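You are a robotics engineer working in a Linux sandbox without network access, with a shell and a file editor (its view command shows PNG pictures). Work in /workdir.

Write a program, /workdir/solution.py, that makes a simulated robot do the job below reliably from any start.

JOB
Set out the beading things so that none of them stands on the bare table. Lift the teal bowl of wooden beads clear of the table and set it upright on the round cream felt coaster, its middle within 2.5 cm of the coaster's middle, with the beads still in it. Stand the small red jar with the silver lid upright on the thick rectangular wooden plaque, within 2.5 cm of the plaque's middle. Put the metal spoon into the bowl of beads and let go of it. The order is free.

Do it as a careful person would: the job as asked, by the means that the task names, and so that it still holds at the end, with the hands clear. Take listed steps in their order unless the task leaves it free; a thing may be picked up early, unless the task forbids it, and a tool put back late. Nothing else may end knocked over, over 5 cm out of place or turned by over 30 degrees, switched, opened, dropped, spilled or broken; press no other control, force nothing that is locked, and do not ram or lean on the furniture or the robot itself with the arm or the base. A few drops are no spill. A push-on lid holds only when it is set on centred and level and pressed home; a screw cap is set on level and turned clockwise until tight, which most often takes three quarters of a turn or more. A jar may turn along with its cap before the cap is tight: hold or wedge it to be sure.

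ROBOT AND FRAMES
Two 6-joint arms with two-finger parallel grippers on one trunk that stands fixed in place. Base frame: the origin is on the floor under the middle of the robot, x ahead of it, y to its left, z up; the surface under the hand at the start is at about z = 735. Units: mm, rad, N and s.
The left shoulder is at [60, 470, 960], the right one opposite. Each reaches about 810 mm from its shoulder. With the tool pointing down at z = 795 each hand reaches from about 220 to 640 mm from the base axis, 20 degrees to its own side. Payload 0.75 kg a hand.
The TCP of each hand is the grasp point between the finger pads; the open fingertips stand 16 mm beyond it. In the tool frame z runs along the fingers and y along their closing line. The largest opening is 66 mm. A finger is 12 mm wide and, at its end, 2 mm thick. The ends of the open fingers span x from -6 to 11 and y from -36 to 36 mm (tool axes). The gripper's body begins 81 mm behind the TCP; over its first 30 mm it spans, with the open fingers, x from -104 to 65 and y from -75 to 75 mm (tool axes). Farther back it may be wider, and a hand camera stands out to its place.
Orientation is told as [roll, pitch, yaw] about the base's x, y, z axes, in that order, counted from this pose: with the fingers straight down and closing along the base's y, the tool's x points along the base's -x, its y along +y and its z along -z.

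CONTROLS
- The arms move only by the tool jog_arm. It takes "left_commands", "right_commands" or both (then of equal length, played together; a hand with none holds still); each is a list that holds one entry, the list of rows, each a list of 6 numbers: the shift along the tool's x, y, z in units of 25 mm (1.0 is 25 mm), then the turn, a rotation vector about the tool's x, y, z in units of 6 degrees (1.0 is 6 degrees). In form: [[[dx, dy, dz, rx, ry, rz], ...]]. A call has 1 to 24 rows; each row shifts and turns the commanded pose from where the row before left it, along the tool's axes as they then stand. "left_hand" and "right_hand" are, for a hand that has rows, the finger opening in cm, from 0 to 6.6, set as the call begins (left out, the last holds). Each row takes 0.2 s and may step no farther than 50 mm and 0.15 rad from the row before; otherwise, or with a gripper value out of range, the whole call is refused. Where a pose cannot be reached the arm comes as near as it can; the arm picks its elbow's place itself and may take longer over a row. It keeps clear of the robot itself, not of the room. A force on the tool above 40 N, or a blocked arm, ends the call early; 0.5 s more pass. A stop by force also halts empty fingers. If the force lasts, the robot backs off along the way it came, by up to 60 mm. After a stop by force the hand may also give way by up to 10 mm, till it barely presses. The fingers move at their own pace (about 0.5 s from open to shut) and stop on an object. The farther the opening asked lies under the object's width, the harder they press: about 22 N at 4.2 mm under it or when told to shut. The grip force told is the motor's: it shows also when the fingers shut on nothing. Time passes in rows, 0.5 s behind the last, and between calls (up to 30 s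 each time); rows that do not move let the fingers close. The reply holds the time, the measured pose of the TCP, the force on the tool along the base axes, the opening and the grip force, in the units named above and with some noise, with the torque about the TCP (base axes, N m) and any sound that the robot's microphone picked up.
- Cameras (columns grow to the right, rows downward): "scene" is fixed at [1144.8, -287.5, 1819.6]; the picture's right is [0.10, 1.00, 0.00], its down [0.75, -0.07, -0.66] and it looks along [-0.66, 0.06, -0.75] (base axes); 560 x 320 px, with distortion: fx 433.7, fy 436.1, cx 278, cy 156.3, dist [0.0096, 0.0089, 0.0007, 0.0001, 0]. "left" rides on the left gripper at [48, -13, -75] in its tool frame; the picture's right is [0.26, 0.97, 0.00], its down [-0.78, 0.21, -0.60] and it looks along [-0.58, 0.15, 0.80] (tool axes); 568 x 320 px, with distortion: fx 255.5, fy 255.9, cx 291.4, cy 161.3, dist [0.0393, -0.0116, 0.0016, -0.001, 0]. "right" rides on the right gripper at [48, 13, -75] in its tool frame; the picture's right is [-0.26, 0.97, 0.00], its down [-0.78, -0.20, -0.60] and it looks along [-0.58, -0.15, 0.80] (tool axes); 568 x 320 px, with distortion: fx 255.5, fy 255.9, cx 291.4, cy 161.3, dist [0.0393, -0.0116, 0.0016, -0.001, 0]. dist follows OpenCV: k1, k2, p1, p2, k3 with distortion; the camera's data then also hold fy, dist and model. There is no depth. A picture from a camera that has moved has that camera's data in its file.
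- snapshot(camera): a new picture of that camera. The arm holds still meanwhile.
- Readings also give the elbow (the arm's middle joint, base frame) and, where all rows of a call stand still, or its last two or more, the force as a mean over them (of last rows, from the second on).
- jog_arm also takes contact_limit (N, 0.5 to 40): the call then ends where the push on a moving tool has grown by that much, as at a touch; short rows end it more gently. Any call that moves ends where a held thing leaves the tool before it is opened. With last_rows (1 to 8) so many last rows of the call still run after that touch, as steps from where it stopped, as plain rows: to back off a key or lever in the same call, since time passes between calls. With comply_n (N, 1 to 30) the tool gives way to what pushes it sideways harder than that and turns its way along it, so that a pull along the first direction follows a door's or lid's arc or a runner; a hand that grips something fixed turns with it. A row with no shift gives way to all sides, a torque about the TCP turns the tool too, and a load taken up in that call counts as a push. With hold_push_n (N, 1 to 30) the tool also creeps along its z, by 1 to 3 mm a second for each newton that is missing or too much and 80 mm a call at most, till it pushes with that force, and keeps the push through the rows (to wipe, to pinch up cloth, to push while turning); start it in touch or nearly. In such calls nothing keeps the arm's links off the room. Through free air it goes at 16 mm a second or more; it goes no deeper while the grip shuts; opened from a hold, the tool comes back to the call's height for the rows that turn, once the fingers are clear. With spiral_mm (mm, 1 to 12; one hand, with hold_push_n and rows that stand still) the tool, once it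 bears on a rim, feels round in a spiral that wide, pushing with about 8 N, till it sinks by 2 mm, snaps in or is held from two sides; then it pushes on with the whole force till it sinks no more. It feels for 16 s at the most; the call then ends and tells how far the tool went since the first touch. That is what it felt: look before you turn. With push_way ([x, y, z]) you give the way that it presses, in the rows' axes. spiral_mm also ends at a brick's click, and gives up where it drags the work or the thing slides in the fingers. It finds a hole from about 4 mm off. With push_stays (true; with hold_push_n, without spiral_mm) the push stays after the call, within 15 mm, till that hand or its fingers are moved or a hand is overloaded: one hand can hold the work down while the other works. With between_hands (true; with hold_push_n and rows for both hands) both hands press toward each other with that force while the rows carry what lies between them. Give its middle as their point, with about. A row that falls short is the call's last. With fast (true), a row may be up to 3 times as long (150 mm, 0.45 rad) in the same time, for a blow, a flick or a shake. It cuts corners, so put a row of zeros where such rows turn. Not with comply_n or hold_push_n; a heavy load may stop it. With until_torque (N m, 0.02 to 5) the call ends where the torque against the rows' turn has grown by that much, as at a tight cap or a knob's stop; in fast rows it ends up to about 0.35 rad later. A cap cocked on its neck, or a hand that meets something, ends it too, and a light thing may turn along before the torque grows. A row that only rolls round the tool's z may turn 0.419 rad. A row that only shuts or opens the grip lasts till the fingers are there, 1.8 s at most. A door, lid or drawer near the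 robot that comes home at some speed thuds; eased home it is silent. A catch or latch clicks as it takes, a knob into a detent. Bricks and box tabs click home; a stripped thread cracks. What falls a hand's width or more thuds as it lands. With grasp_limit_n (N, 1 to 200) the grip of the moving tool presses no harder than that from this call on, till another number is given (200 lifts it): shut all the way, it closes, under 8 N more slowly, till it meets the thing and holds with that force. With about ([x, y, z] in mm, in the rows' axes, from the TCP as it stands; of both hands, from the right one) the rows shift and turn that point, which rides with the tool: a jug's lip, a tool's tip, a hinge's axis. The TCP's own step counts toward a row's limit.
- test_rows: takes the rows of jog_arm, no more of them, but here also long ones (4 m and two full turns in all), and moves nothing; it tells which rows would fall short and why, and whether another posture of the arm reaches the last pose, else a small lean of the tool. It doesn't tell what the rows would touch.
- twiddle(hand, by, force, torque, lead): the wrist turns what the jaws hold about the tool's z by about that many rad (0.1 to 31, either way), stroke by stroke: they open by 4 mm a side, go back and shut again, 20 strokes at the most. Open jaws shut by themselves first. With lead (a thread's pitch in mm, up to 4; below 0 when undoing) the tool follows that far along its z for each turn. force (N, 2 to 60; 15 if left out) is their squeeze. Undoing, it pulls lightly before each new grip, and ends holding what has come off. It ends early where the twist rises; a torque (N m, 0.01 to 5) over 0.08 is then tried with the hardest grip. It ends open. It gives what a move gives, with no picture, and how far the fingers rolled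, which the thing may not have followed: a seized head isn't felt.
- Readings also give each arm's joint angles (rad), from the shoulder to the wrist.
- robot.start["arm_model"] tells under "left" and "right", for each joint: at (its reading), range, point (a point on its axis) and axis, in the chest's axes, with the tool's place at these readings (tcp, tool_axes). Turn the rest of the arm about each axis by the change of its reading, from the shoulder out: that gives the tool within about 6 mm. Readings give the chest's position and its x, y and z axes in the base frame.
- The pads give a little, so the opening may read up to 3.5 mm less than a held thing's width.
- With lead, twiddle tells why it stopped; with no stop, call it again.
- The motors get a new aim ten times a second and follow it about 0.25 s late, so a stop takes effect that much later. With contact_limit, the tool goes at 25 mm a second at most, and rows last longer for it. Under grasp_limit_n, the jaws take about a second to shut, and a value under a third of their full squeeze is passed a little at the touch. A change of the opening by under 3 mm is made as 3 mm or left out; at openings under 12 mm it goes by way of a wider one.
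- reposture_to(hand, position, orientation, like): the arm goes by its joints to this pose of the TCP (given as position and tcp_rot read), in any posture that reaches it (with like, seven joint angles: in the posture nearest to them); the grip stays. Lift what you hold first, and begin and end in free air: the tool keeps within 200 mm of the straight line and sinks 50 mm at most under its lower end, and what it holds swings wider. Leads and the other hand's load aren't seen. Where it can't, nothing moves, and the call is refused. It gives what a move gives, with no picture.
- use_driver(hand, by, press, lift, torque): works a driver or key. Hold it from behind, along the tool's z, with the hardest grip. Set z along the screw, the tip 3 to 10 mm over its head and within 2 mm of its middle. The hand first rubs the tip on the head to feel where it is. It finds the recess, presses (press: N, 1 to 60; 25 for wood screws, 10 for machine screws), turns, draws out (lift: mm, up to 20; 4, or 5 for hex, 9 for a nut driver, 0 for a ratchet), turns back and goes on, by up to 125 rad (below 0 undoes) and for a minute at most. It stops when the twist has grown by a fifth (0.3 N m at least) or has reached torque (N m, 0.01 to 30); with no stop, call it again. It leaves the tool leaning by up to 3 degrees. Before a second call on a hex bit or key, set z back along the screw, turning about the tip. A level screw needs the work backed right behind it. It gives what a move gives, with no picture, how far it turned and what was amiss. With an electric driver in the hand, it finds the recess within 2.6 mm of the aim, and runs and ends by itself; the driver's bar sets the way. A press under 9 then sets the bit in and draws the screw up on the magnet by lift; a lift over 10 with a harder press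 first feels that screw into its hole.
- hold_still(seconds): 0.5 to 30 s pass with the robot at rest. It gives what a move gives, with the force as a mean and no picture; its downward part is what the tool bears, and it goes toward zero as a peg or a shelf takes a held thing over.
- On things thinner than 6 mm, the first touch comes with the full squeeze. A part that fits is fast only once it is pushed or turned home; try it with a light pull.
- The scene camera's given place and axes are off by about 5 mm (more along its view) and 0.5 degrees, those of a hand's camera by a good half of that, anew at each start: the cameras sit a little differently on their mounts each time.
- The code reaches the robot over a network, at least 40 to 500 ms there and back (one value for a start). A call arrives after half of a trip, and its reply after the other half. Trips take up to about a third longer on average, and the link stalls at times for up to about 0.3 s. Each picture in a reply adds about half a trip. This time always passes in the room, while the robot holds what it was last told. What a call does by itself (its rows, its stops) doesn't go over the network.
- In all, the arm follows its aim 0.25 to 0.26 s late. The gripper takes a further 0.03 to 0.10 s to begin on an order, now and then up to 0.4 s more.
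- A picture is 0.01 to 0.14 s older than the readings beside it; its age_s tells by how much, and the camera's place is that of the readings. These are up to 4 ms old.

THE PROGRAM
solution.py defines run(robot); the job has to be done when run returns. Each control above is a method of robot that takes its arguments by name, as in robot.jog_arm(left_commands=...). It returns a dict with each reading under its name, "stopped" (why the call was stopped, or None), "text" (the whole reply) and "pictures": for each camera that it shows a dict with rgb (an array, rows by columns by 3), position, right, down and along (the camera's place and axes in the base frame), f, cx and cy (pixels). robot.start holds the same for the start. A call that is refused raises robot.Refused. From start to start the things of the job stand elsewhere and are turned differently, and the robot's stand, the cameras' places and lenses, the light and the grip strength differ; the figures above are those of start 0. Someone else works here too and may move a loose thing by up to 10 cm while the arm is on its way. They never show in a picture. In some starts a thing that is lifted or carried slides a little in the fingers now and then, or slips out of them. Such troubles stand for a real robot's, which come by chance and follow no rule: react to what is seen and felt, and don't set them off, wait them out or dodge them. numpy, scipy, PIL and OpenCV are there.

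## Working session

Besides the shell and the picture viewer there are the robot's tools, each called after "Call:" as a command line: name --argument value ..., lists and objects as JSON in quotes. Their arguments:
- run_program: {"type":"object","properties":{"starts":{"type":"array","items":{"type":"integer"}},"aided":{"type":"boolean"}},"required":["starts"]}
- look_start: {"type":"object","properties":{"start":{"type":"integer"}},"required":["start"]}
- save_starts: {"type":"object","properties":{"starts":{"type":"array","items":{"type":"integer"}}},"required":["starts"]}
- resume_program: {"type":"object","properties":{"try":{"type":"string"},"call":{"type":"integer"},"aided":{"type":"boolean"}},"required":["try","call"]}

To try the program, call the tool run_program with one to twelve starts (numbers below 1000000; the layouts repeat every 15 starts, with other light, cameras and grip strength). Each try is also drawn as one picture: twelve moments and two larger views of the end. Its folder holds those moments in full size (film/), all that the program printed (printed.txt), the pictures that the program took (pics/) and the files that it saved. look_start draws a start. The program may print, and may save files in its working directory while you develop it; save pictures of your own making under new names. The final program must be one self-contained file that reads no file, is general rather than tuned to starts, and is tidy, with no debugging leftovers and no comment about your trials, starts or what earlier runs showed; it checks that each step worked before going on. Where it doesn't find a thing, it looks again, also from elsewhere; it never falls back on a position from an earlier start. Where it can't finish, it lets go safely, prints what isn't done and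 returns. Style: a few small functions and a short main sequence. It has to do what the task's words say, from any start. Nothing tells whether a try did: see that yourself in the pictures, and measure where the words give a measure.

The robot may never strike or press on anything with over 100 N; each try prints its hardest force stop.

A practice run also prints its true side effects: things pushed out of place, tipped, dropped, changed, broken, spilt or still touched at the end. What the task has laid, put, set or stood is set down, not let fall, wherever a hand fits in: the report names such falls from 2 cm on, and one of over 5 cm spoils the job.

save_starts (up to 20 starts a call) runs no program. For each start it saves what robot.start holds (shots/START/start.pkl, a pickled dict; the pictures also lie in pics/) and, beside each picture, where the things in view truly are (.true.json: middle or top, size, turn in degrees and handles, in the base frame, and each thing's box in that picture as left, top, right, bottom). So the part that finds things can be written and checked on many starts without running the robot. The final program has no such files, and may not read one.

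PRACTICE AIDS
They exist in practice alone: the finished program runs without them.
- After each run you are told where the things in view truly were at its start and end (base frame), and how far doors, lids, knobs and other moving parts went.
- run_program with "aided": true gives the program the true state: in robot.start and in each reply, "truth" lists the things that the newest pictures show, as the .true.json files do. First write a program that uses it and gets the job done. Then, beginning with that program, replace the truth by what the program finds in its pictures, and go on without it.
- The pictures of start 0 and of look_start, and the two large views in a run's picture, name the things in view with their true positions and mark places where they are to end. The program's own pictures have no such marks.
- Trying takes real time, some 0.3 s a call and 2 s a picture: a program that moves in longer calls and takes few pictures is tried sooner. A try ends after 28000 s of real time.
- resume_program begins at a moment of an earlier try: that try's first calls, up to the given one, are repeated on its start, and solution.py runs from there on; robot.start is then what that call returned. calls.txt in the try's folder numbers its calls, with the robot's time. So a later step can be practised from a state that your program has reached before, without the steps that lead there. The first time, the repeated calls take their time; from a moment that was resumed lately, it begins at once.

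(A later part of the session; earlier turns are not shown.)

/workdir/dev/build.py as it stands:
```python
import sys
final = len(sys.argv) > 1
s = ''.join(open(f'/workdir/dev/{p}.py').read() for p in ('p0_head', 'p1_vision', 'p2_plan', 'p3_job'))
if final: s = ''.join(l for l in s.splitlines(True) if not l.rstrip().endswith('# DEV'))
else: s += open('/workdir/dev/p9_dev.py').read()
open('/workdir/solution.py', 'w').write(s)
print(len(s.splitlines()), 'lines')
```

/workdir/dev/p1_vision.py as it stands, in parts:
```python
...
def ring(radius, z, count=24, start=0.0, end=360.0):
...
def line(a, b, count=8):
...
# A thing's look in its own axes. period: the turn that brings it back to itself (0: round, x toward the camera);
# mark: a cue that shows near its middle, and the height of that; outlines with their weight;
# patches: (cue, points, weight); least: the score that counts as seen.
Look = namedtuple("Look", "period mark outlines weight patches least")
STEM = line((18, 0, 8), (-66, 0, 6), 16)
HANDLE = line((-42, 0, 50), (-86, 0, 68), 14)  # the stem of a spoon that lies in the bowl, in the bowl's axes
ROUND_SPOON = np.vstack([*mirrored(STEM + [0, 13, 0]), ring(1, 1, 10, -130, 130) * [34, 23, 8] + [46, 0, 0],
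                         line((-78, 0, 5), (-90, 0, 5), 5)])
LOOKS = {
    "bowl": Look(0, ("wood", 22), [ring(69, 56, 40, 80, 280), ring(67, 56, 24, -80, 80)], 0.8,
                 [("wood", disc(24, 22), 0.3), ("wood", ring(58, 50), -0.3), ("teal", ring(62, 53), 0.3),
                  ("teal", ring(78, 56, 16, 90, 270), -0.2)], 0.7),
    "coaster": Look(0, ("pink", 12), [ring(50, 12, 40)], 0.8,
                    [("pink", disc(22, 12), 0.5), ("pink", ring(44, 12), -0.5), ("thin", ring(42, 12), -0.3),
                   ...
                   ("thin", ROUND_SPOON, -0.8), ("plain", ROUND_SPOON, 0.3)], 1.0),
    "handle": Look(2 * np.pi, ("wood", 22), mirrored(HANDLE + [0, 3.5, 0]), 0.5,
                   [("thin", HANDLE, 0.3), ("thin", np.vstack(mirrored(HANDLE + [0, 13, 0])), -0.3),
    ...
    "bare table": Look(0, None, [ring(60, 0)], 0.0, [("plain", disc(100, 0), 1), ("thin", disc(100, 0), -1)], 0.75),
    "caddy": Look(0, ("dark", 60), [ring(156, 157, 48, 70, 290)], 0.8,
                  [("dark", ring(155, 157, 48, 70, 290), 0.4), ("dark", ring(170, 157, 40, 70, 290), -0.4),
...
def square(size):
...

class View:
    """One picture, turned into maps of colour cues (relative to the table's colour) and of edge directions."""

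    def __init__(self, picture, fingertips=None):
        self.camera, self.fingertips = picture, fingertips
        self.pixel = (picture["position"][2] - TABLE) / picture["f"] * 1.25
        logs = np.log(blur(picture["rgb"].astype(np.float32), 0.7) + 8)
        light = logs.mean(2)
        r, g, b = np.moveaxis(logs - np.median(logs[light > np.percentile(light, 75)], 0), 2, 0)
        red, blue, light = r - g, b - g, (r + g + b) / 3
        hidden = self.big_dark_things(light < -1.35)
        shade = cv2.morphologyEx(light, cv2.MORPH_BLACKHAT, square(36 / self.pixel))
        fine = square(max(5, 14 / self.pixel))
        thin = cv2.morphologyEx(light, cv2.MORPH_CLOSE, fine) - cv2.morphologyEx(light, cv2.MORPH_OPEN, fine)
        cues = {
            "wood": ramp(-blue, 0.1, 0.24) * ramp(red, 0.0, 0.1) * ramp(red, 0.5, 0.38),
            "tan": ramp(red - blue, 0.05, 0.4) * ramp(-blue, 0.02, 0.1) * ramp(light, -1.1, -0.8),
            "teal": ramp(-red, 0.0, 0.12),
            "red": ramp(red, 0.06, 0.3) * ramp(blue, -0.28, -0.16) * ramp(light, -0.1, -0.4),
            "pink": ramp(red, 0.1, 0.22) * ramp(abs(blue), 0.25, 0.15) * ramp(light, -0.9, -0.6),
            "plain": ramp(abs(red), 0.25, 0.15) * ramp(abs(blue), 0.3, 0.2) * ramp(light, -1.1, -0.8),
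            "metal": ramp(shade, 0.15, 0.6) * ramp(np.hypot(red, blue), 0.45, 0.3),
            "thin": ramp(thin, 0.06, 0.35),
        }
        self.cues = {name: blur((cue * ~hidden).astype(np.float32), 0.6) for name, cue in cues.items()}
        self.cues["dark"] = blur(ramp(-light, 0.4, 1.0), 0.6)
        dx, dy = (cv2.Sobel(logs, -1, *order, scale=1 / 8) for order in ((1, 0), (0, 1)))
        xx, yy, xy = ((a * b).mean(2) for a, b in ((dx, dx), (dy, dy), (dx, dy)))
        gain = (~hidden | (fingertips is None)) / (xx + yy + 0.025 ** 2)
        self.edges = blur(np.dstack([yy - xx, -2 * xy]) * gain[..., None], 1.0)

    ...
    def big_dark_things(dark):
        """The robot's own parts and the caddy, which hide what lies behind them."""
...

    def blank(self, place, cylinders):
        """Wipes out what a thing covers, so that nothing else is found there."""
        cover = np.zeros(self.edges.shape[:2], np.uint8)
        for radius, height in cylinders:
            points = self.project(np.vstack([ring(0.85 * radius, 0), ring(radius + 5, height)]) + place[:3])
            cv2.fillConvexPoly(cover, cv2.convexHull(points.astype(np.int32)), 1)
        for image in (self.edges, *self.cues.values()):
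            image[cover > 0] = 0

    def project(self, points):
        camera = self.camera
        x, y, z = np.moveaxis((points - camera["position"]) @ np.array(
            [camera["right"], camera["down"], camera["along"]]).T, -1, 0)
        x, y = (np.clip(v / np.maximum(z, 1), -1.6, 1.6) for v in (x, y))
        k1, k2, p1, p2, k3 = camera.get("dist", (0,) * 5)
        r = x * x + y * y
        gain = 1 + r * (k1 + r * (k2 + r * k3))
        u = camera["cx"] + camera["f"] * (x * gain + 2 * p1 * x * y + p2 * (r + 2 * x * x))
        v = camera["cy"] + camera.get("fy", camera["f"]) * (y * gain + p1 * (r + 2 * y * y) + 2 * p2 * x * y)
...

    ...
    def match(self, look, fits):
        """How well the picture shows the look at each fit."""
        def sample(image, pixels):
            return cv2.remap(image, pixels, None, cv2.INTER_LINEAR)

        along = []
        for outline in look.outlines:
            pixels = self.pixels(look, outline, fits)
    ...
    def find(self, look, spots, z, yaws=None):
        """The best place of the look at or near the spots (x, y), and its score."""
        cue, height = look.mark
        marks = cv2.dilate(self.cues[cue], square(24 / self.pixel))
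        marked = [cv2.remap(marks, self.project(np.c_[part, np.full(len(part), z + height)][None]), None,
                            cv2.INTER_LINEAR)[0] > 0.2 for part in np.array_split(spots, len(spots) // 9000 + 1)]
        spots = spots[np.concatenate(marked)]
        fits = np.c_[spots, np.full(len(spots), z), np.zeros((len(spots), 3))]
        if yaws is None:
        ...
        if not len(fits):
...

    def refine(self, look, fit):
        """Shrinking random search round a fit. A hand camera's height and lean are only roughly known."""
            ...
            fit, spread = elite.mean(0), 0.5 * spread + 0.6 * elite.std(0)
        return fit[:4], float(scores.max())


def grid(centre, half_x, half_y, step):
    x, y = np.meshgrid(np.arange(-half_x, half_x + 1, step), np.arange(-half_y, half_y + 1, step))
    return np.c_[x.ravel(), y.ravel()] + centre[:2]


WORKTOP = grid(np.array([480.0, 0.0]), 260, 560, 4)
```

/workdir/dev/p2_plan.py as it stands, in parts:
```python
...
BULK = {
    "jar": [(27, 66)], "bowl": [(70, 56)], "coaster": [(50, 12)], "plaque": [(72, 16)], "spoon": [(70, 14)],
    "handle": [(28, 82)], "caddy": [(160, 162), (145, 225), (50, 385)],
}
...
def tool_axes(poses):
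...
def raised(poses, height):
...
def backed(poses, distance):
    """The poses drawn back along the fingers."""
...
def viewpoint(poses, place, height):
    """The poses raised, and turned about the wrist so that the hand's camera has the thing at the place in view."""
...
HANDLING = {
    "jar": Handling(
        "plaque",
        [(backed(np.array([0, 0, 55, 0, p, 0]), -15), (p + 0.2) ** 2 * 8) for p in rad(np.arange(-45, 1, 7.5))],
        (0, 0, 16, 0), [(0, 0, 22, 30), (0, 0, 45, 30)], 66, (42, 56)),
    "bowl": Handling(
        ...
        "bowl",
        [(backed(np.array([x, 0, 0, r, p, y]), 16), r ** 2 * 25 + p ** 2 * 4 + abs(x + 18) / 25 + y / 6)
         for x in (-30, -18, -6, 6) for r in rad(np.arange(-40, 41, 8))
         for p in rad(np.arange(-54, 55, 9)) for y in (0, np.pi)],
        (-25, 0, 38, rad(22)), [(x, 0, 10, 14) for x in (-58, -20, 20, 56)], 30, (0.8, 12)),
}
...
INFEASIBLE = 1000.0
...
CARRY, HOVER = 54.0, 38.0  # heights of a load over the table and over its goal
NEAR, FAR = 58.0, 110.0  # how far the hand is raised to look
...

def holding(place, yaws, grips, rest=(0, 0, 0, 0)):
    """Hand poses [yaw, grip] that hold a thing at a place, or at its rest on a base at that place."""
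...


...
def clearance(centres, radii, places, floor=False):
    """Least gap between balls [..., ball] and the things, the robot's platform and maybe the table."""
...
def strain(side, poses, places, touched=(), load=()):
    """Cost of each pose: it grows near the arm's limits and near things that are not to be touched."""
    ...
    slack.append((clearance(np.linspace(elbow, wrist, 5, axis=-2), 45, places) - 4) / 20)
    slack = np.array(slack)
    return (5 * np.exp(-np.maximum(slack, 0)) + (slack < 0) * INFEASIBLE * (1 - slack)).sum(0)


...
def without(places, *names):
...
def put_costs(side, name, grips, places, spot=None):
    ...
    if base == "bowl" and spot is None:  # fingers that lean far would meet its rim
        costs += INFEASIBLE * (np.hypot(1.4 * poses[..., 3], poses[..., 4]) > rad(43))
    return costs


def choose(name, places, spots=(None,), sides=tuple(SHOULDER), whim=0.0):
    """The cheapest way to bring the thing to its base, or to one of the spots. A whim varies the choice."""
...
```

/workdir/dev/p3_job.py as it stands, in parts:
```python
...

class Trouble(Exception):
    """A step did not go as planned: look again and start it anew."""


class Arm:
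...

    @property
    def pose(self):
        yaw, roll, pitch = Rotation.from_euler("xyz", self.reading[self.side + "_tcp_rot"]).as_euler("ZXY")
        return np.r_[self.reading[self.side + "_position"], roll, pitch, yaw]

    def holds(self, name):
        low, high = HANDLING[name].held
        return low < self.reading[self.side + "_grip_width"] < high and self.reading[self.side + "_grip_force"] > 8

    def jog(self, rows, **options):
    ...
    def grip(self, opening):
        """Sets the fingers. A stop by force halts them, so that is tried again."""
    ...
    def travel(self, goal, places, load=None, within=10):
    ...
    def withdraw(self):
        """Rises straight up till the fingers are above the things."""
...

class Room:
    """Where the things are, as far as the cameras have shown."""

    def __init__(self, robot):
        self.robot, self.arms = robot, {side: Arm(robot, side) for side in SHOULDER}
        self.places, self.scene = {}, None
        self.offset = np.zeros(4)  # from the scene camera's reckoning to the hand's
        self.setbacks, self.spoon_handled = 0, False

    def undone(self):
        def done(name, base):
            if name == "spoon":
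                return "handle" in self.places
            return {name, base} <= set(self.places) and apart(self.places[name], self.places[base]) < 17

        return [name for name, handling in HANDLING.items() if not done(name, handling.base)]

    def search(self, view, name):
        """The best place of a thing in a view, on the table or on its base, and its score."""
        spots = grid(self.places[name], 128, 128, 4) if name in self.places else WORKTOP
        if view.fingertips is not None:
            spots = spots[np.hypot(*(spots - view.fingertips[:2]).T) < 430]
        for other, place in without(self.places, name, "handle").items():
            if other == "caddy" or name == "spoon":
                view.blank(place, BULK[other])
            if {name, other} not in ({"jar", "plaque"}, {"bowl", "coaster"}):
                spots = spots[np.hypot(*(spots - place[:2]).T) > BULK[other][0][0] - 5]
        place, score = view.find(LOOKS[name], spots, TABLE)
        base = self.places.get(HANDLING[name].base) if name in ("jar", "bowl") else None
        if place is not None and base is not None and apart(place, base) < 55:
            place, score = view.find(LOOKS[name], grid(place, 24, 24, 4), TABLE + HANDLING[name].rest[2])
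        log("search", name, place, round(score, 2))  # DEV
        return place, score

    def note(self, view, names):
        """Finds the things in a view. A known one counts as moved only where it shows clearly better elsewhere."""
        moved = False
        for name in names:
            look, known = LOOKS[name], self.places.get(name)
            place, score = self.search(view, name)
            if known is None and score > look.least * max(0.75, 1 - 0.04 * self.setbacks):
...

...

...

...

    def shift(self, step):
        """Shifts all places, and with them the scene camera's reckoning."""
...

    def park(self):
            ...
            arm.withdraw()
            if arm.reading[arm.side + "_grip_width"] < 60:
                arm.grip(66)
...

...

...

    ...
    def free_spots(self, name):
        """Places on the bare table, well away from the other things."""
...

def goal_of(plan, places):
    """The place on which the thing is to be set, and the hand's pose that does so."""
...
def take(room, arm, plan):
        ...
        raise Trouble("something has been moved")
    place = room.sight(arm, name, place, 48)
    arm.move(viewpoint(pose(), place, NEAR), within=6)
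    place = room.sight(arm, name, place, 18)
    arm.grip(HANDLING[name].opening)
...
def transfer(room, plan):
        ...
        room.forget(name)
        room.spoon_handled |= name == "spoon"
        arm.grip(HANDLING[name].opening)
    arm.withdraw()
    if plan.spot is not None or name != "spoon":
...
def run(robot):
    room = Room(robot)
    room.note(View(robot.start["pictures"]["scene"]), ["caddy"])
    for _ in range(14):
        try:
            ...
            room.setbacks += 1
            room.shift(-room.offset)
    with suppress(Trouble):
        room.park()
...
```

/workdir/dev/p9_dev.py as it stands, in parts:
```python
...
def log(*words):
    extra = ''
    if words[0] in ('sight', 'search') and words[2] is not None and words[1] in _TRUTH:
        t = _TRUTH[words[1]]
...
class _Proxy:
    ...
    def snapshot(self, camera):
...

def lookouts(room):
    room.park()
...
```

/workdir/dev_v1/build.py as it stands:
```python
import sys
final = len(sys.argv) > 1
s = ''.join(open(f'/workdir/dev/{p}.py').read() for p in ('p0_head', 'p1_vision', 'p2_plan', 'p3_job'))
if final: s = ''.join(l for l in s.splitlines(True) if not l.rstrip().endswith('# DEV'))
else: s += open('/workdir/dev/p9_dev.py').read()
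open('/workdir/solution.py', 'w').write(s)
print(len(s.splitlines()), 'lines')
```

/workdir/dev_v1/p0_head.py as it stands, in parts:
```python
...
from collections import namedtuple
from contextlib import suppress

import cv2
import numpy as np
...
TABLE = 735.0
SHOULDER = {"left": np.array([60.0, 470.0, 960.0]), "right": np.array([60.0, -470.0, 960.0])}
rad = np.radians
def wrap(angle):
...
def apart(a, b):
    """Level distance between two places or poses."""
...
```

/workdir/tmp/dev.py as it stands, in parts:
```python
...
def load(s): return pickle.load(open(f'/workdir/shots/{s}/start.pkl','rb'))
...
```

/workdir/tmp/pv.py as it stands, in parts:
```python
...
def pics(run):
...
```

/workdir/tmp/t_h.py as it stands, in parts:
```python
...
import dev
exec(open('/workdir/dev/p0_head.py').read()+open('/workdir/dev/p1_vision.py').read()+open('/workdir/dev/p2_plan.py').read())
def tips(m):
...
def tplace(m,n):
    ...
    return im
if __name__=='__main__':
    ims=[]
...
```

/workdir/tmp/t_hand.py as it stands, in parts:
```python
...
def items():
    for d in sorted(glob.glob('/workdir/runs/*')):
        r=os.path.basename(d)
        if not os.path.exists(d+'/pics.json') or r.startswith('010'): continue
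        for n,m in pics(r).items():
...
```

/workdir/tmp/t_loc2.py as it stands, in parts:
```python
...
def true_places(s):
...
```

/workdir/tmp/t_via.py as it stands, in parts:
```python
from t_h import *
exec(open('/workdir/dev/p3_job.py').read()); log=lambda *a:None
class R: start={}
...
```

View /workdir/tmp/m.png

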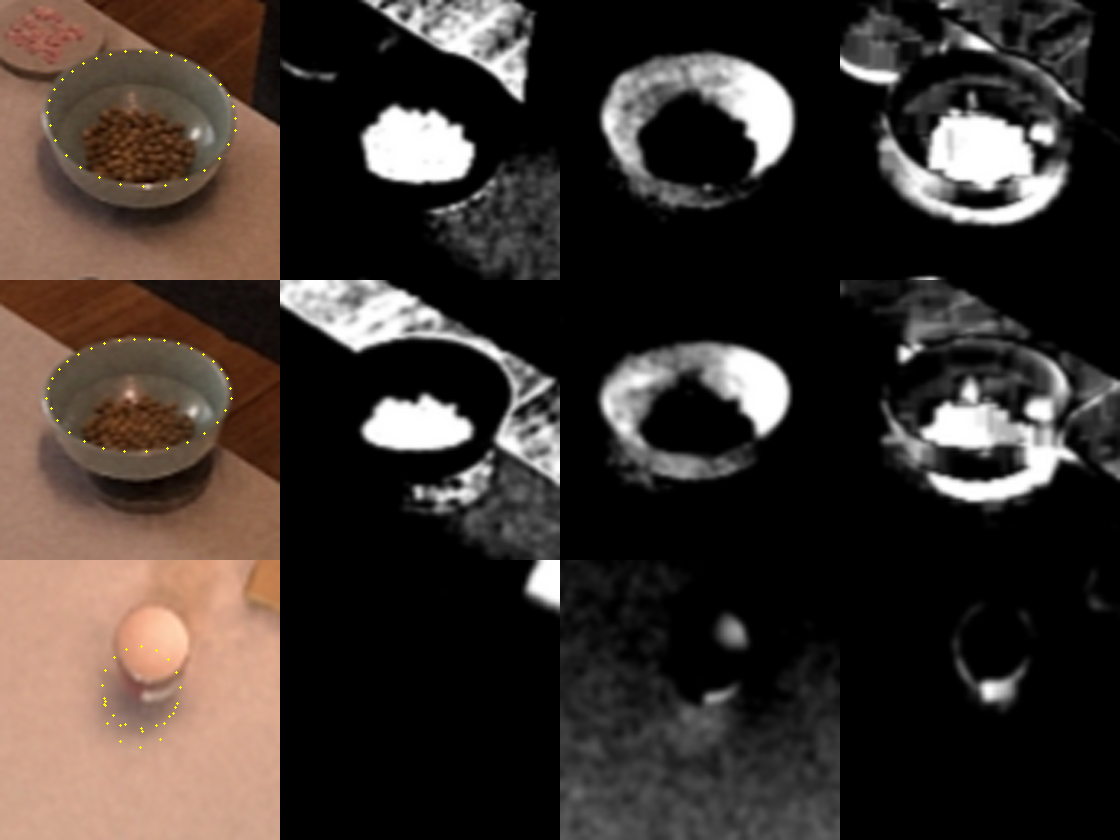

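```bash
cd /workdir && cp -r dev dev_v2 && python - <<'E'
import re
p='dev/p1_vision.py'; s=open(p).read()
def rep(a,b):
    global s
    assert s.count(a)==1,(a,s.count(a)); s=s.replace(a,b)
rep('''HANDLE = line((-42, 0, 50), (-86, 0, 68), 14)  # the stem of a spoon that lies in the bowl, in the bowl's axes
''','')
i=s.index('    "handle": Look('); j=s.index('    "caddy": Look(')
s=s[:i]+s[j:]
rep('''"caddy": Look(0, ("dark", 60),''','''"caddy": Look(0, None,''')
rep('''# mark: a cue that shows near its middle, and the height of that;''','''# mark: a cue that has to show near its middle, and the height of that;''')
rep('''        hidden = self.big_dark_things(light < -1.35)
''','''        self.hidden = hidden = self.big_dark_things(light < -1.35)
''')
i=s.index('    def blank(self'); j=s.index('    def project(self')
s=s[:i]+'''    def blanked(self, cylinders):
        """The view without what the upright cylinders (place, radius, height) cover."""
        keep = np.ones(self.hidden.shape, np.float32)
        for place, radius, height in cylinders:
            points = self.project(np.vstack([ring(0.85 * radius, 0), ring(radius + 5, height)]) + place[:3])
            cv2.fillConvexPoly(keep, cv2.convexHull(points.astype(np.int32)), 0)
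        view = copy(self)
        view.edges, view.cues = self.edges * keep[..., None], {name: cue * keep for name, cue in self.cues.items()}
        return view

'''+s[j:]
rep('''        def sample(image, pixels):
            return cv2.remap(image, pixels, None, cv2.INTER_LINEAR)

''','')
rep('''class View:''','''def sample(image, pixels):
    return cv2.remap(image, pixels, None, cv2.INTER_LINEAR)


class View:''')
rep('''        cue, height = look.mark
        marks = cv2.dilate(self.cues[cue], square(24 / self.pixel))
        marked = [cv2.remap(marks, self.project(np.c_[part, np.full(len(part), z + height)][None]), None,
                            cv2.INTER_LINEAR)[0] > 0.2 for part in np.array_split(spots, len(spots) // 9000 + 1)]
        spots = spots[np.concatenate(marked)]
''','''        if look.mark:
            cue, height = look.mark
            marks = cv2.dilate(self.cues[cue], square(24 / self.pixel))
            parts = np.array_split(np.c_[spots, np.full(len(spots), z + height)], len(spots) // 9000 + 1)
            spots = spots[np.hstack([sample(marks, self.project(part[None]))[0] for part in parts]) > 0.2]
''')
rep('''        return fit[:4], float(scores.max())
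''','''        return fit[:4], float(scores.max())

    def covered_beads(self, bowl):
        """The area (mm2) of the heap of beads that something covers, in the strip between the open fingers."""
        spots = grid(bowl, 52, 52, 1)
        pixels = self.project(np.c_[spots, np.full(len(spots), bowl[2] + 22)]).reshape(105, 105, 2)
        inside = (np.hypot(*(spots - bowl[:2]).T).reshape(105, 105) < 52) & (abs(pixels[..., 0] - self.camera["cx"]) < 60)
        beads = (inside & (sample(self.cues["wood"], pixels) > 0.3)).astype(np.uint8)
        corners = cv2.findNonZero(cv2.morphologyEx(beads, cv2.MORPH_OPEN, square(5)))
        if corners is None:
            return 0
        heap = cv2.erode(cv2.fillConvexPoly(0 * beads, cv2.convexHull(corners), 1), square(7))
        cover = heap * (1 - beads) * (1 - sample(self.hidden.astype(np.uint8), pixels))
        return int(cv2.morphologyEx(cover, cv2.MORPH_OPEN, square(3)).sum())
''')
open(p,'w').write(s)
p='dev/p0_head.py'; s=open(p).read()
rep('from contextlib import suppress\n','from contextlib import suppress\nfrom copy import copy\n')
open(p,'w').write(s)
E
cd tmp && cat > t_hole.py <<'E'
from t_h import *
import os
from multiprocessing import Pool
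def items():
    for d in sorted(glob.glob('/workdir/runs/*')):
        r=os.path.basename(d)
        if not os.path.exists(d+'/pics.json') or r.startswith('010'): continue
        for n,m in pics(r).items():
            if m['camera']=='scene' or 'bowl' not in m.get('seen',['bowl']) or 'bowl' not in m['truth']: continue
            b=tplace(m,'bowl'); t=tips(m)
            if apart(t,b)<110 and t[2]<930 and m['reading'][m['camera']+'_grip_width']>60:
                s=m['truth']['spoon']; yield r,n,(apart(s['centre'],b)<50 and s['centre'][2]>760)
def one(a):
    r,n,full=a; m=pics(r)[n]; v=view(m); b=tplace(m,'bowl')
    b2,sc=v.find(LOOKS['bowl'],grid(b,30,30,3),b[2]); b[:2]=b2[:2]
    A=v.covered_beads(b); im=v.camera['rgb'].copy(); cx=int(v.camera['cx'])
    for d in (-60,60): cv2.line(im,(cx+d,0),(cx+d,320),(255,255,0))
    im=np.ascontiguousarray(im[:200,cx-110:cx+110])
    cv2.putText(im,f'{r[1:3]}/{r[9:]} {n} {A}',(1,190),0,.45,(255,255,0),1)
    return A,im,sc
if __name__=='__main__':
    cv2.setNumThreads(1); I=list(items()); Rs=Pool(2).map(one,I)
    pos=sorted([r for r,i in zip(Rs,I) if i[2]],key=lambda r:r[0]); neg=sorted([r for r,i in zip(Rs,I) if not i[2]],key=lambda r:-r[0])
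    print('pos',[r[0] for r in pos]); print('neg',len(neg),[r[0] for r in neg])
    dev.grid([r[1] for r in pos[:12]+neg[:12]],6)
E
python t_hole.py
```

```text
pos [88, 174, 335, 346, 354, 355, 356, 358, 361, 365, 386, 401, 401, 494, 508, 519, 709, 811, 826, 855, 958, 994, 1055, 1074, 1119, 1127, 1137, 1141, 1249]
neg 86 [64, 64, 61, 60, 56, 48, 47, 44, 43, 39, 39, 38, 36, 35, 28, 24, 20, 18, 18, 17, 15, 15, 15, 14, 14, 12, 12, 9, 9, 9, 0, 0, 0, 0, 0, 0, 0, 0, 0, 0, 0, 0, 0, 0, 0, 0, 0, 0, 0, 0, 0, 0, 0, 0, 0, 0, 0, 0, 0, 0, 0, 0, 0, 0, 0, 0, 0, 0, 0, 0, 0, 0, 0, 0, 0, 0, 0, 0, 0, 0, 0, 0, 0, 0, 0, 0]
```

View /workdir/tmp/m.png

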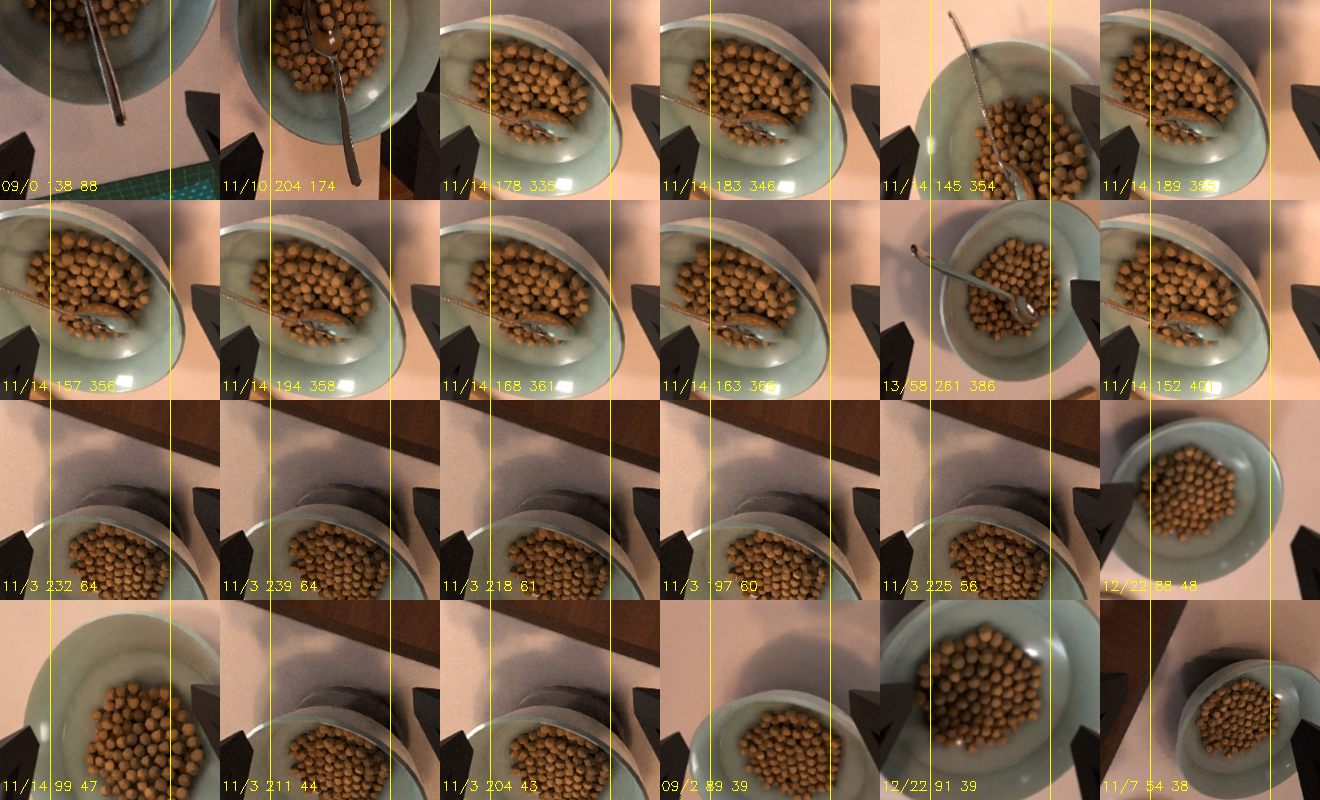

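```bash
cd /workdir && python - <<'E'
p='dev/p2_plan.py'; s=open(p).read()
def rep(a,b):
    global s
    assert s.count(a)==1,(a,s.count(a)); s=s.replace(a,b)
rep('''        [(backed(np.array([x, 0, 0, r, p, y]), 16), r ** 2 * 25 + p ** 2 * 4 + abs(x + 18) / 25 + y / 6)
         for x in (-30, -18, -6, 6) for r in rad(np.arange(-40, 41, 8))
         for p in rad(np.arange(-54, 55, 9)) for y in (0, np.pi)],
        (-25, 0, 38, rad(22)), [(x, 0, 10, 14) for x in (-58, -20, 20, 56)], 30, (0.8, 12)),''',
'''        [(backed(np.array([x, 8 * r * np.cos(y), 0, r, p, y]), 16), r ** 2 * 25 + p ** 2 * 4 + abs(x + 18) / 25 + y / 6)
         for x in (-28, -18, -8, 2) for r in rad(np.arange(-40, 41, 8))
         for p in rad(np.arange(-54, 55, 9)) for y in (0, np.pi)],
        (-25, 0, 38, rad(22)), [(x, 0, 10, 14) for x in (-58, -20, 20, 56)], 32, (0.8, 12)),''')
rep('''    slack = np.array(slack)
    return (5 * np.exp(-np.maximum(slack, 0)) + (slack < 0) * INFEASIBLE * (1 - slack)).sum(0)''',
'''    least = np.min(slack, axis=0)
    return 5 * np.exp(-np.maximum(slack, 0)).sum(0) + (least < 0) * INFEASIBLE * (1 - least)''')
rep('''costs += INFEASIBLE * (np.hypot''','''costs += 2 * INFEASIBLE * (np.hypot''')
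rep('''def holding(place''','''def free_spots(name, places):
    """Places in the middle of the table that are well away from the other things."""
    spots = np.array([(x, y, TABLE, 0) for x, y in grid(np.array([400.0, 0.0]), 100, 350, 50)])
    return spots[clearance(spots[:, None, :3], 85, without(places, name)) > 0]


def holding(place''')
open(p,'w').write(s)

p='dev/p3_job.py'; s=open(p).read()
i=s.index('class Room:'); j=s.index('def goal_of(')
s=s[:i]+'''class Room:
    """Where the things are, as far as the cameras have shown."""

    def __init__(self, robot):
        self.robot, self.arms = robot, {side: Arm(robot, side) for side in SHOULDER}
        self.places, self.scene = {}, View(robot.start["pictures"]["scene"])
        self.offset, self.offsets = np.zeros(4), []  # from the scene camera's reckoning to a hand's; all seen so far
        self.setbacks, self.spoon_yaw = 0, None

    def undone(self):
        def done(name, base):
            if name == "spoon":
                return "handle" in self.places
            return {name, base} <= set(self.places) and apart(self.places[name], self.places[base]) < 17

        return [name for name, handling in HANDLING.items() if not done(name, handling.base)]

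    def missing(self, names):
        return [name for name in names if name not in self.places]

    def search(self, view, name):
        """The best place of a thing in a view, on the table or on its base, and its score."""
        spots = grid(self.places[name], 128, 128, 4) if name in self.places else WORKTOP
        if view.fingertips is not None:
            spots = spots[np.hypot(*(spots - view.fingertips[:2]).T) < 430]
        others = without(self.places, name, "handle")
        for other, place in others.items():
            if {name, other} not in ({"jar", "plaque"}, {"bowl", "coaster"}):
                spots = spots[np.hypot(*(spots - place[:2]).T) > BULK[other][0][0] - 5]
        if name == "spoon":
            view = view.blanked((place, *cylinder) for other, place in others.items() for cylinder in BULK[other][:2])
        place, score = view.find(LOOKS[name], spots, TABLE)
        base = self.places.get(HANDLING[name].base) if name in ("jar", "bowl") else None
        if place is not None and base is not None and apart(place, base) < 55:
            place, score = view.near(name, np.r_[place[:2], TABLE + HANDLING[name].rest[2], 0], 24)
        log("search", name, place, round(score, 2))  # DEV
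        return place, score

    def note(self, view, names):
        """Finds the things in a view. A known one counts as moved only where it shows clearly better elsewhere."""
        moved = False
        for name in names:
            look, known = LOOKS[name], self.places.get(name)
            place, score = self.search(view, name)
            if known is None and score > look.least * max(0.75, 1 - 0.04 * self.setbacks):
                self.places[name] = place
            elif known is not None and score > max(look.least, view.match(look, np.r_[known, 0, 0][None])[0] + 0.15):
                if apart(place, known) > 10 or (name == "spoon" and abs(wrap(place - known)[3]) > 0.2):
                    self.forget(name)
                    self.places[name], moved = place, True
        return moved

    def forget(self, name):
        self.places = without(self.places, name, "handle" if name == "bowl" else name)

    def glance(self, *names):
        """Takes a scene picture. True if one of the things has moved."""
        picture = self.robot.snapshot(camera="scene")["pictures"]["scene"]
        self.scene = View({**picture, "position": picture["position"] + self.offset[:3]})
        return self.note(self.scene, names)

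    def sight(self, arm, name, place, reach):
        """The thing's place as the hand's camera shows it, within reach of where it is expected."""
        found, score = arm.view().near(name, place, reach)
        log("sight", name, found, round(score, 2))  # DEV
        if score < 0.7 * LOOKS[name].least:
            self.forget(name)
            raise Trouble(f"the {name} is not where it should be")
        return found

    def align(self, offset):
        """Takes another offset of the scene camera's reckoning, and shifts all places along."""
        step = (offset - self.offset) * [1, 1, 0, 0]
        self.places = {name: place + step for name, place in self.places.items()}
        self.offset = self.offset + step

    def park(self):
        for arm in self.arms.values():
            arm.withdraw()
            if arm.reading[arm.side + "_grip_width"] < 60:
                arm.grip(66)
            arm.travel(arm.home, self.places, within=25)

    def look_around(self, names):
        """Looks with the hands' cameras for what the scene camera does not show clearly."""
        left, right = self.arms.values()
        for arm, pose in ((left, left.home), (left, left.lookout), (right, right.lookout), (right, right.home)):
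            if self.missing(names) and (pose is arm.lookout or names == ["caddy"]):
                arm.travel(pose + [0, 0, 0, 0, 0, 0.4 * np.sin(2 * self.setbacks)], self.places, within=25)
                scenes = [self.scene]
                self.glance(*self.missing(names))
                sought = self.missing(names)
                self.note(arm.view(), sought)
                for name in set(sought) & set(self.places):  # even a faint trace in a scene picture is more exact
                    traces = [scene.near(name, self.places[name], 48) for scene in (*scenes, self.scene)]
                    place, score = max(traces, key=lambda trace: trace[1])
                    log("trace", name, place, round(score, 2))  # DEV
                    if score > (0.4 if name == "caddy" else 0.8) * LOOKS[name].least:
                        self.places[name] = place
                self.park()

    def peek(self):
        """Looks into the bowl from above for the spoon, which hides some of the beads."""
        bowl = self.places["bowl"]
        plan = choose("bowl", self.places, [bowl], whim=self.setbacks)
        arm = self.arms[plan.side]
        arm.travel(viewpoint(holding(bowl, plan.pick_yaw, plan.grip)[0, 0], bowl, FAR), self.places)
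        view = arm.view()
        place, score = view.near("bowl", bowl, 36)
        log("peek", round(score, 2), None if place is None else view.covered_beads(place))  # DEV
        if score > 0.7 * LOOKS["bowl"].least and view.covered_beads(place) > 150:
            self.places["handle"] = bowl - 70 * np.r_[np.cos(self.spoon_yaw), np.sin(self.spoon_yaw), 0, 0]
        self.park()

    def survey(self):
        """With the hands out of the way, looks for all things."""
        if self.offsets:
            self.align(np.mean(self.offsets, axis=0))
        self.park()
        self.glance(*self.missing(["caddy"]))
        self.look_around(["caddy"])
        self.note(self.scene, SET_OUT)
        self.look_around(SET_OUT)
        if "handle" not in self.places:
            self.note(self.scene, ["spoon"])
        if self.spoon_yaw is not None and self.missing(["bowl", "spoon", "handle"]) == ["spoon", "handle"]:
            self.peek()
        if "handle" not in self.places:
            self.look_around(["spoon"])


def best_plan(room, name):
    """The way to the thing's base; or to a free spot, if it covers that base or the move is easier in two grips."""
    places, base = room.places, HANDLING[name].base
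    if room.missing([name, base]):
        raise Trouble(f"the {name} or the {base} is not to be seen")
    covers = name != "spoon" and apart(places[name], places[base]) < BULK[name][0][0] + 45
    plan, spots = choose(name, places, whim=room.setbacks), free_spots(name, places)
    if (covers or plan.cost > 12) and len(spots):
        first = choose(name, places, spots, whim=room.setbacks)
        second = choose(name, {**places, name: np.r_[first.spot[:3], first.put_yaw]})
        if covers or first.cost + second.cost + 3 < plan.cost:
            plan = first
    log("plan", plan.name, plan.side, round(plan.cost, 1), plan.grip[:3], np.degrees([*plan.grip[3:], plan.pick_yaw, plan.put_yaw]), plan.spot, "off", room.offset)  # DEV
    return plan


def prepare(room, name):
    """Plans a move, and makes it exact by a close look at the base with the hand that is to do it."""
    def check_reach(cost):
        if cost > INFEASIBLE * (1 + min(room.setbacks, 5) / 10):
            raise Trouble(f"the {name} cannot be moved this way")

    plan = best_plan(room, name)
    check_reach(plan.cost)
    if plan.spot is None:
        arm, (place, pose) = room.arms[plan.side], goal_of(plan, room.places)
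        arm.travel(viewpoint(pose, place, NEAR), room.places)
        room.align(room.offset + room.sight(arm, HANDLING[name].base, place, 42) - place)
        room.offsets.append(room.offset)
        check_reach(strain(plan.side, raised(goal_of(plan, room.places)[1], HOVER), {}))
    return plan


'''+s[j:]
rep('''    place = room.sight(arm, name, place, 48)
''','''    place = room.sight(arm, name, place, 48)
    room.offsets.append(room.offset + place - room.places[name])
''')
rep('''        room.spoon_handled |= name == "spoon"
        arm.grip(HANDLING[name].opening)
''','''        if name == "spoon":
            room.spoon_yaw = plan.put_yaw
        if arm.width > 0.8:
            arm.grip(HANDLING[name].opening)
''')
rep('''    def holds(self, name):
        low, high = HANDLING[name].held
        return low < self.reading[self.side + "_grip_width"] < high and self.reading[self.side + "_grip_force"] > 8
''','''    @property
    def width(self):
        return self.reading[self.side + "_grip_width"]

    def holds(self, name):
        low, high = HANDLING[name].held
        return low < self.width < high and self.reading[self.side + "_grip_force"] > 8
''')
rep('''if arm.reading[arm.side + "_grip_width"] < 60:''','''if arm.width < 60:''')
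rep('''    room.note(View(robot.start["pictures"]["scene"]), ["caddy"])
''','''    room.note(room.scene, ["caddy", *SET_OUT, "spoon"])
''')
rep('''            room.shift(-room.offset)
''','')
rep('''class Trouble(Exception):''','''SET_OUT = ["plaque", "jar", "bowl", "coaster"]


class Trouble(Exception):''')
open(p,'w').write(s)

p='dev/p1_vision.py'; s=open(p).read()
rep('''    def refine(self, look, fit):''','''    def near(self, name, place, reach):
        """The thing's best place within reach of an expected one, and its score."""
        look = LOOKS[name]
        yaws = place[3] + rad(np.arange(-15, 16, 5)) if look.period else None
        found, score = self.find(look, grid(place, reach, reach, 3), place[2], yaws)
        return (None if found is None else np.r_[found[:2], place[2], found[3] if look.period else place[3]]), score

    def refine(self, look, fit):''')
open(p,'w').write(s)
p='dev/p9_dev.py'; s=open(p).read()
rep("('sight', 'search')","('sight', 'search', 'trace')")
s=s[:s.index('def lookouts')].rstrip()+'\n'
open(p,'w').write(s)
E
python dev/build.py; cd tmp; cat > t_note.py <<'E'
from t_loc2 import true_places
from dev import load
import cv2,sys
exec(''.join(open(f'/workdir/dev/{p}.py').read() for p in ('p0_head','p1_vision','p2_plan','p3_job')))
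log=lambda *a:None
from multiprocessing import Pool
class R: pass
NAMES=['caddy',*SET_OUT,'spoon']
def one(s):
    r=R(); r.start=load(s); P=true_places(s); room=Room(r); v=room.scene; out={}
    global WORKTOP; W=WORKTOP
    for n in NAMES:
        WORKTOP=W[np.hypot(*(W-P[n][:2]).T)>(60 if n not in('spoon','caddy') else 100)]
        f2,s2=room.search(v,n); WORKTOP=W
        f,sc=room.search(v,n)
        if sc>LOOKS[n].least: room.places[n]=f
        out[n]=(*((f-P[n])[:2] if f is not None else (99,99)),sc,s2,*(f2[:2] if f2 is not None else (0,0)))
    return out
if __name__=='__main__':
    S=list(range(75)); cv2.setNumThreads(1); Rs=Pool(2).map(one,S)
    for n in NAMES:
        A=np.array([r[n] for r in Rs]); e=np.hypot(A[:,0],A[:,1])
        print(n,LOOKS[n].least,'low',[(S[i],round(float(A[i,2]),2),int(e[i])) for i in np.argsort(A[:,2])[:9]],'med',np.median(A[:,2]).round(2))
        print('   false',[(S[i],round(float(A[i,3]),2),A[i,4:].round().astype(int).tolist()) for i in np.argsort(-A[:,3])[:6]],'bad',[(S[i],int(e[i])) for i in np.where((e>32)&(A[:,2]>LOOKS[n].least))[0]])
E
time python t_note.py
```

```text
898 lines
caddy 0.6 low [(48, 0.29, 674), (69, 0.34, 10), (67, 0.34, 313), (25, 0.35, 2), (52, 0.38, 425), (50, 0.48, 26), (49, 0.51, 104), (54, 0.52, 4), (29, 0.53, 8)] med 0.92
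   false [(49, 0.51, [534, 258]), (32, 0.49, [654, -304]), (41, 0.46, [214, 350]), (12, 0.45, [538, 129]), (7, 0.44, [196, -427]), (50, 0.44, [608, -365])] bad [(21, 37), (56, 33), (64, 33)]
plaque 0.9 low [(26, 0.9, 10), (4, 1.12, 2), (69, 1.13, 8), (60, 1.14, 7), (44, 1.14, 15), (58, 1.14, 7), (30, 1.15, 7), (37, 1.15, 14), (70, 1.15, 6)] med 1.2
   false [(50, 0.94, [509, -290]), (6, 0.84, [223, 463]), (2, 0.81, [558, -297]), (68, 0.79, [507, -120]), (33, 0.78, [640, -531]), (9, 0.75, [220, 471])] bad []
jar 0.6 low [(58, 0.47, 22), (60, 0.55, 8), (28, 0.62, 16), (70, 0.64, 5), (11, 0.65, 7), (30, 0.65, 4), (56, 0.66, 12), (40, 0.66, 16), (55, 0.68, 7)] med 0.96
   false [(14, 0.56, [750, -521]), (46, 0.51, [427, 286]), (3, 0.51, [223, 201]), (61, 0.49, [247, 388]), (32, 0.49, [738, -448]), (73, 0.49, [745, -303])] bad []
bowl 0.7 low [(58, 0.73, 9), (34, 0.88, 6), (68, 0.96, 30), (64, 0.97, 20), (14, 0.98, 7), (41, 0.98, 10), (74, 1.0, 2), (8, 1.01, 6), (73, 1.01, 4)] med 1.08
   false [(42, 1.13, [359, 41]), (37, 1.07, [402, 82]), (20, 1.03, [301, -44]), (0, 1.0, [299, -43]), (27, 1.0, [362, 41]), (21, 1.0, [425, 128])] bad []
coaster 0.65 low [(4, 0.67, 8), (58, 0.79, 12), (55, 0.82, 8), (28, 0.82, 20), (66, 0.82, 10), (13, 0.83, 4), (20, 0.84, 8), (21, 0.84, 20), (34, 0.84, 5)] med 0.92
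   false [(55, 0.62, [413, -237]), (6, 0.62, [321, 457]), (47, 0.58, [384, -336]), (38, 0.55, [386, -287]), (5, 0.51, [265, -412]), (53, 0.51, [396, -286])] bad []
spoon 1.0 low [(8, 0.53, 382), (26, 0.75, 660), (12, 0.79, 73), (71, 0.87, 54), (44, 0.95, 16), (11, 0.97, 9), (73, 0.99, 7), (23, 1.02, 13), (53, 1.02, 5)] med 1.25
   false [(25, 1.09, [454, 172]), (49, 1.04, [430, 202]), (69, 1.0, [542, 207]), (29, 1.0, [420, 135]), (52, 0.99, [497, 179]), (48, 0.93, [533, 202])] bad []
real	3m52.583s
user	7m9.577s
sys	0m1.750s
```

```bash
cd /workdir && sed -i 's/room.note(room.scene, \["caddy", \*SET_OUT, "spoon"\])/room.note(room.scene, ["caddy", *SET_OUT])/' dev/p3_job.py && python dev/build.py && cd tmp && cat > t_plan5.py <<'E'
from t_loc2 import true_places
import sys
exec(''.join(open(f'/workdir/dev/{p}.py').read() for p in ('p0_head','p1_vision','p2_plan','p3_job')))
log=lambda *a:None
from multiprocessing import Pool
class R:
    setbacks=0; offset=0
    def missing(s,n): return []
def one(s):
    out=[]
    for d in ((0,0),(12,0),(0,12),(0,-12)):
        P=true_places(s); P['jar']=P['plaque']+[0,0,16,0]; P['bowl']=P['coaster']+[0,0,12,0]
        r=R(); r.places={k:v+[*d,0,0] for k,v in P.items()}; p=best_plan(r,'spoon')
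        t=f"{p.side[0]}{p.cost:5.1f} x{(p.grip[:3]+16*tool_axes(p.grip)[:,2])[0]:3.0f} {np.degrees(p.grip[3]):3.0f},{np.degrees(p.grip[4]):3.0f}"
        if p.spot is not None:
            q=choose('spoon',{**r.places,'spoon':np.r_[p.spot[:3],p.put_yaw]}); t+=f" via {p.spot[0]:.0f},{p.spot[1]:.0f} {q.side[0]}{q.cost:.0f}"
        out.append(t.ljust(40))
    return f'{s:2d} '+'|'.join(out)
if __name__=='__main__': print('\n'.join(Pool(2).map(one,range(15))))
E
time python t_plan5.py
```

```text
898 lines
 0 r  2.1 x-18  -8,  9                     |r  2.2 x-18  -8,  9                     |r  2.3 x-18  -8,  9                     |r  2.0 x-18  -8,  9                     
 1 r  4.1 x-18   8,-27                     |r  5.3 x-18   8,-27                     |r  5.4 x-18   8,-27                     |r  3.5 x-18   8,-27                     
 2 r  7.6 x-28 -16,-27                     |r  9.4 x -8 -24,-18                     |r  9.1 x-28 -16,-27                     |r  6.2 x-18  16, 18                     
 3 l  5.7 x  2   8,-18 via 350,0 r1        |l  5.8 x  2   8,-18 via 350,0 r1        |l  5.5 x  2   8,-18 via 350,0 r2        |l  5.9 x  2   8,-18 via 350,0 r1        
 4 l 12.4 x  2  16, 27 via 350,-50 r2      |l 12.7 x  2  16, 27 via 350,-50 r2      |l 10.5 x  2   8, 27 via 350,-50 r2      |l 12.8 x  2  16, 27 via 350,-50 r1      
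 5 r 13.4 x  2  24, 27 via 350,-200 r2     |r 16.5 x  2  32, 27 via 350,-200 r2     |r 16.6 x  2  32, 27 via 300,-200 r2     |r 11.7 x  2  24, 27 via 350,-200 r2     
 6 l  7.6 x-28  24, 18                     |l  8.0 x-28  24,  9                     |l  6.6 x-28  16,  9                     |l  8.2 x-28  24,  9                     
 7 r 12.2 x  2   8,-36 via 400,-250 r2     |r 15.6 x  2   0,-45 via 450,-350 r1     |r 14.9 x  2   0,-45 via 400,-300 r1     |r 11.0 x  2   0,-36 via 350,100 l4      
 8 l  8.1 x  2   0, 18                     |l  8.8 x  2   0, 18                     |l  7.5 x  2  -8, 18                     |l  8.9 x  2   0, 18                     
 9 l  6.9 x -8  16,  9 via 350,50 r5       |l  8.4 x -8  24,  9 via 400,50 r6       |l  9.7 x  2  16,  9                     |l  8.1 x  2  16,  9 via 350,50 r5       
10 l  6.1 x  2   8, -9 via 300,-50 r1      |l  6.2 x  2   8, -9 via 300,-50 r1      |l  5.7 x  2   8,  0 via 300,-50 r1      |l  6.3 x  2   8, -9 via 300,-50 r1      
11 l 13.4 x  2  24,  0                     |l 18.6 x  2  24,  0                     |l 10.9 x -8  24,  0                     |l 17.8 x  2  24,  0                     
12 r  4.0 x-28  -8,-27                     |r  4.7 x-28  -8,-27                     |r  4.4 x-28  -8,-27                     |r  3.8 x-28  -8,-27                     
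13 l  3.5 x  2   0,  9                     |l  3.5 x  2   0,  9                     |l  3.4 x  2   0,  9                     |l  3.6 x  2   0,  9                     
14 l 19.6 x  2   0,-45 via 450,0 r5        |r4085.9 x  2 -40,  9                    |l 15.6 x  2   0,-45 via 300,0 r1        |r 22.3 x  2 -40,  9 via 400,-350 r2     
real	0m18.037s
user	0m33.056s
sys	0m0.782s
```

```bash
cd /workdir/tmp && sed -e 's/^log=lambda/HANDLING["spoon"].grips.extend((backed(np.array([44, 8 * r * np.cos(y), 0, r, p, y]), 16), r ** 2 * 25 + p ** 2 * 4 + 2 + y \/ 6) for r in rad(np.arange(-40, 41, 8)) for p in rad(np.arange(-54, 55, 9)) for y in (0, np.pi))\n_pc=put_costs\ndef put_costs(side,name,grips,places,spot=None): return _pc(side,name,grips,places,spot)+5000*(spot is None)*(backed(grips,-16)[:,0]>30)\nlog=lambda/' t_plan5.py > t_plan6.py && time python t_plan6.py
```

```text
 0 r  2.1 x-18   8,  0                     |r  2.1 x-18   8,  0                     |r  2.2 x-18   8,  0                     |r  2.0 x-18  -8,  9                     
 1 r  5.1 x-28  16,-18                     |r  6.2 x-28  16,-18                     |r  5.8 x-28  16,-18                     |r  4.0 x-28   8,-18                     
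 2 r  7.6 x-28 -16,-27                     |r  9.3 x -8 -24,-18                     |r  9.1 x-28 -16,-27                     |r  6.2 x-18  16, 18                     
 3 l  5.6 x-18   8,-18 via 350,0 r1        |l  5.7 x  2   8,-18 via 350,0 r1        |l  5.2 x-18   8,-18 via 350,0 r2        |l  5.9 x  2   8,-18 via 350,0 r1        
 4 l  9.9 x 44  16, 27 via 400,-50 r1      |l 10.9 x 44  16, 27 via 400,-50 r2      |l  8.9 x 44   8, 18 via 300,-50 r2      |l 11.1 x 44  16, 27 via 400,-100 r2     
 5 r  9.9 x 44  16, 27 via 350,-200 r2     |r 11.8 x 44  24, 27 via 350,-200 r2     |r 11.5 x 44  16, 27 via 300,-200 r2     |r  9.1 x 44  16, 27 via 400,-200 r2     
 6 l  7.6 x-28  24, 18                     |l  8.0 x-28  24,  9                     |l  6.6 x-28  16,  9                     |l  8.2 x-28  24,  9                     
 7 r  8.7 x 44  -8,-27 via 400,-250 r2     |r  9.5 x 44   0,-36 via 450,-250 r2     |r  9.8 x 44   0,-36 via 400,-250 r2     |r  8.6 x 44   0,-27 via 350,100 l4      
 8 l  8.1 x  2   0, 18                     |l  8.8 x  2   0, 18                     |l  7.5 x  2  -8, 18                     |l  8.9 x  2   0, 18                     
 9 l  7.1 x  2  16,  9 via 350,50 r5       |l  8.4 x  2  16,  9 via 350,50 r5       |l  9.8 x  2  16,  9                     |l  8.1 x  2  16,  9 via 350,50 r5       
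10 l  6.1 x-18   8, -9 via 300,-50 r1      |l  6.2 x  2   8, -9 via 300,-50 r1      |l  5.7 x  2   8,  0 via 300,-50 r1      |l  6.4 x  2   8, -9 via 300,-50 r1      
11 l 13.4 x  2  24,  0                     |l 18.6 x  2  24,  0                     |l 11.4 x  2  24,  0                     |l 17.8 x  2  24,  0                     
12 r  3.9 x-18  -8,-27                     |r  4.7 x-28  -8,-27                     |r  4.4 x-28  -8,-27                     |r  3.4 x-18  -8,-27                     
13 l  3.5 x  2   0,  9                     |l  3.5 x  2   0,  9                     |l  3.4 x  2   0,  9                     |l  3.5 x  2   0,  9                     
14 l  9.2 x 44   0,-36 via 450,-50 r3      |l 10.1 x 44   0,-36 via 450,-50 r4      |l  8.7 x 44   0,-36 via 450,-50 r4      |l  9.8 x 44   0,-36 via 300,-50 r2      
real	0m19.583s
user	0m35.660s
sys	0m0.797s
```

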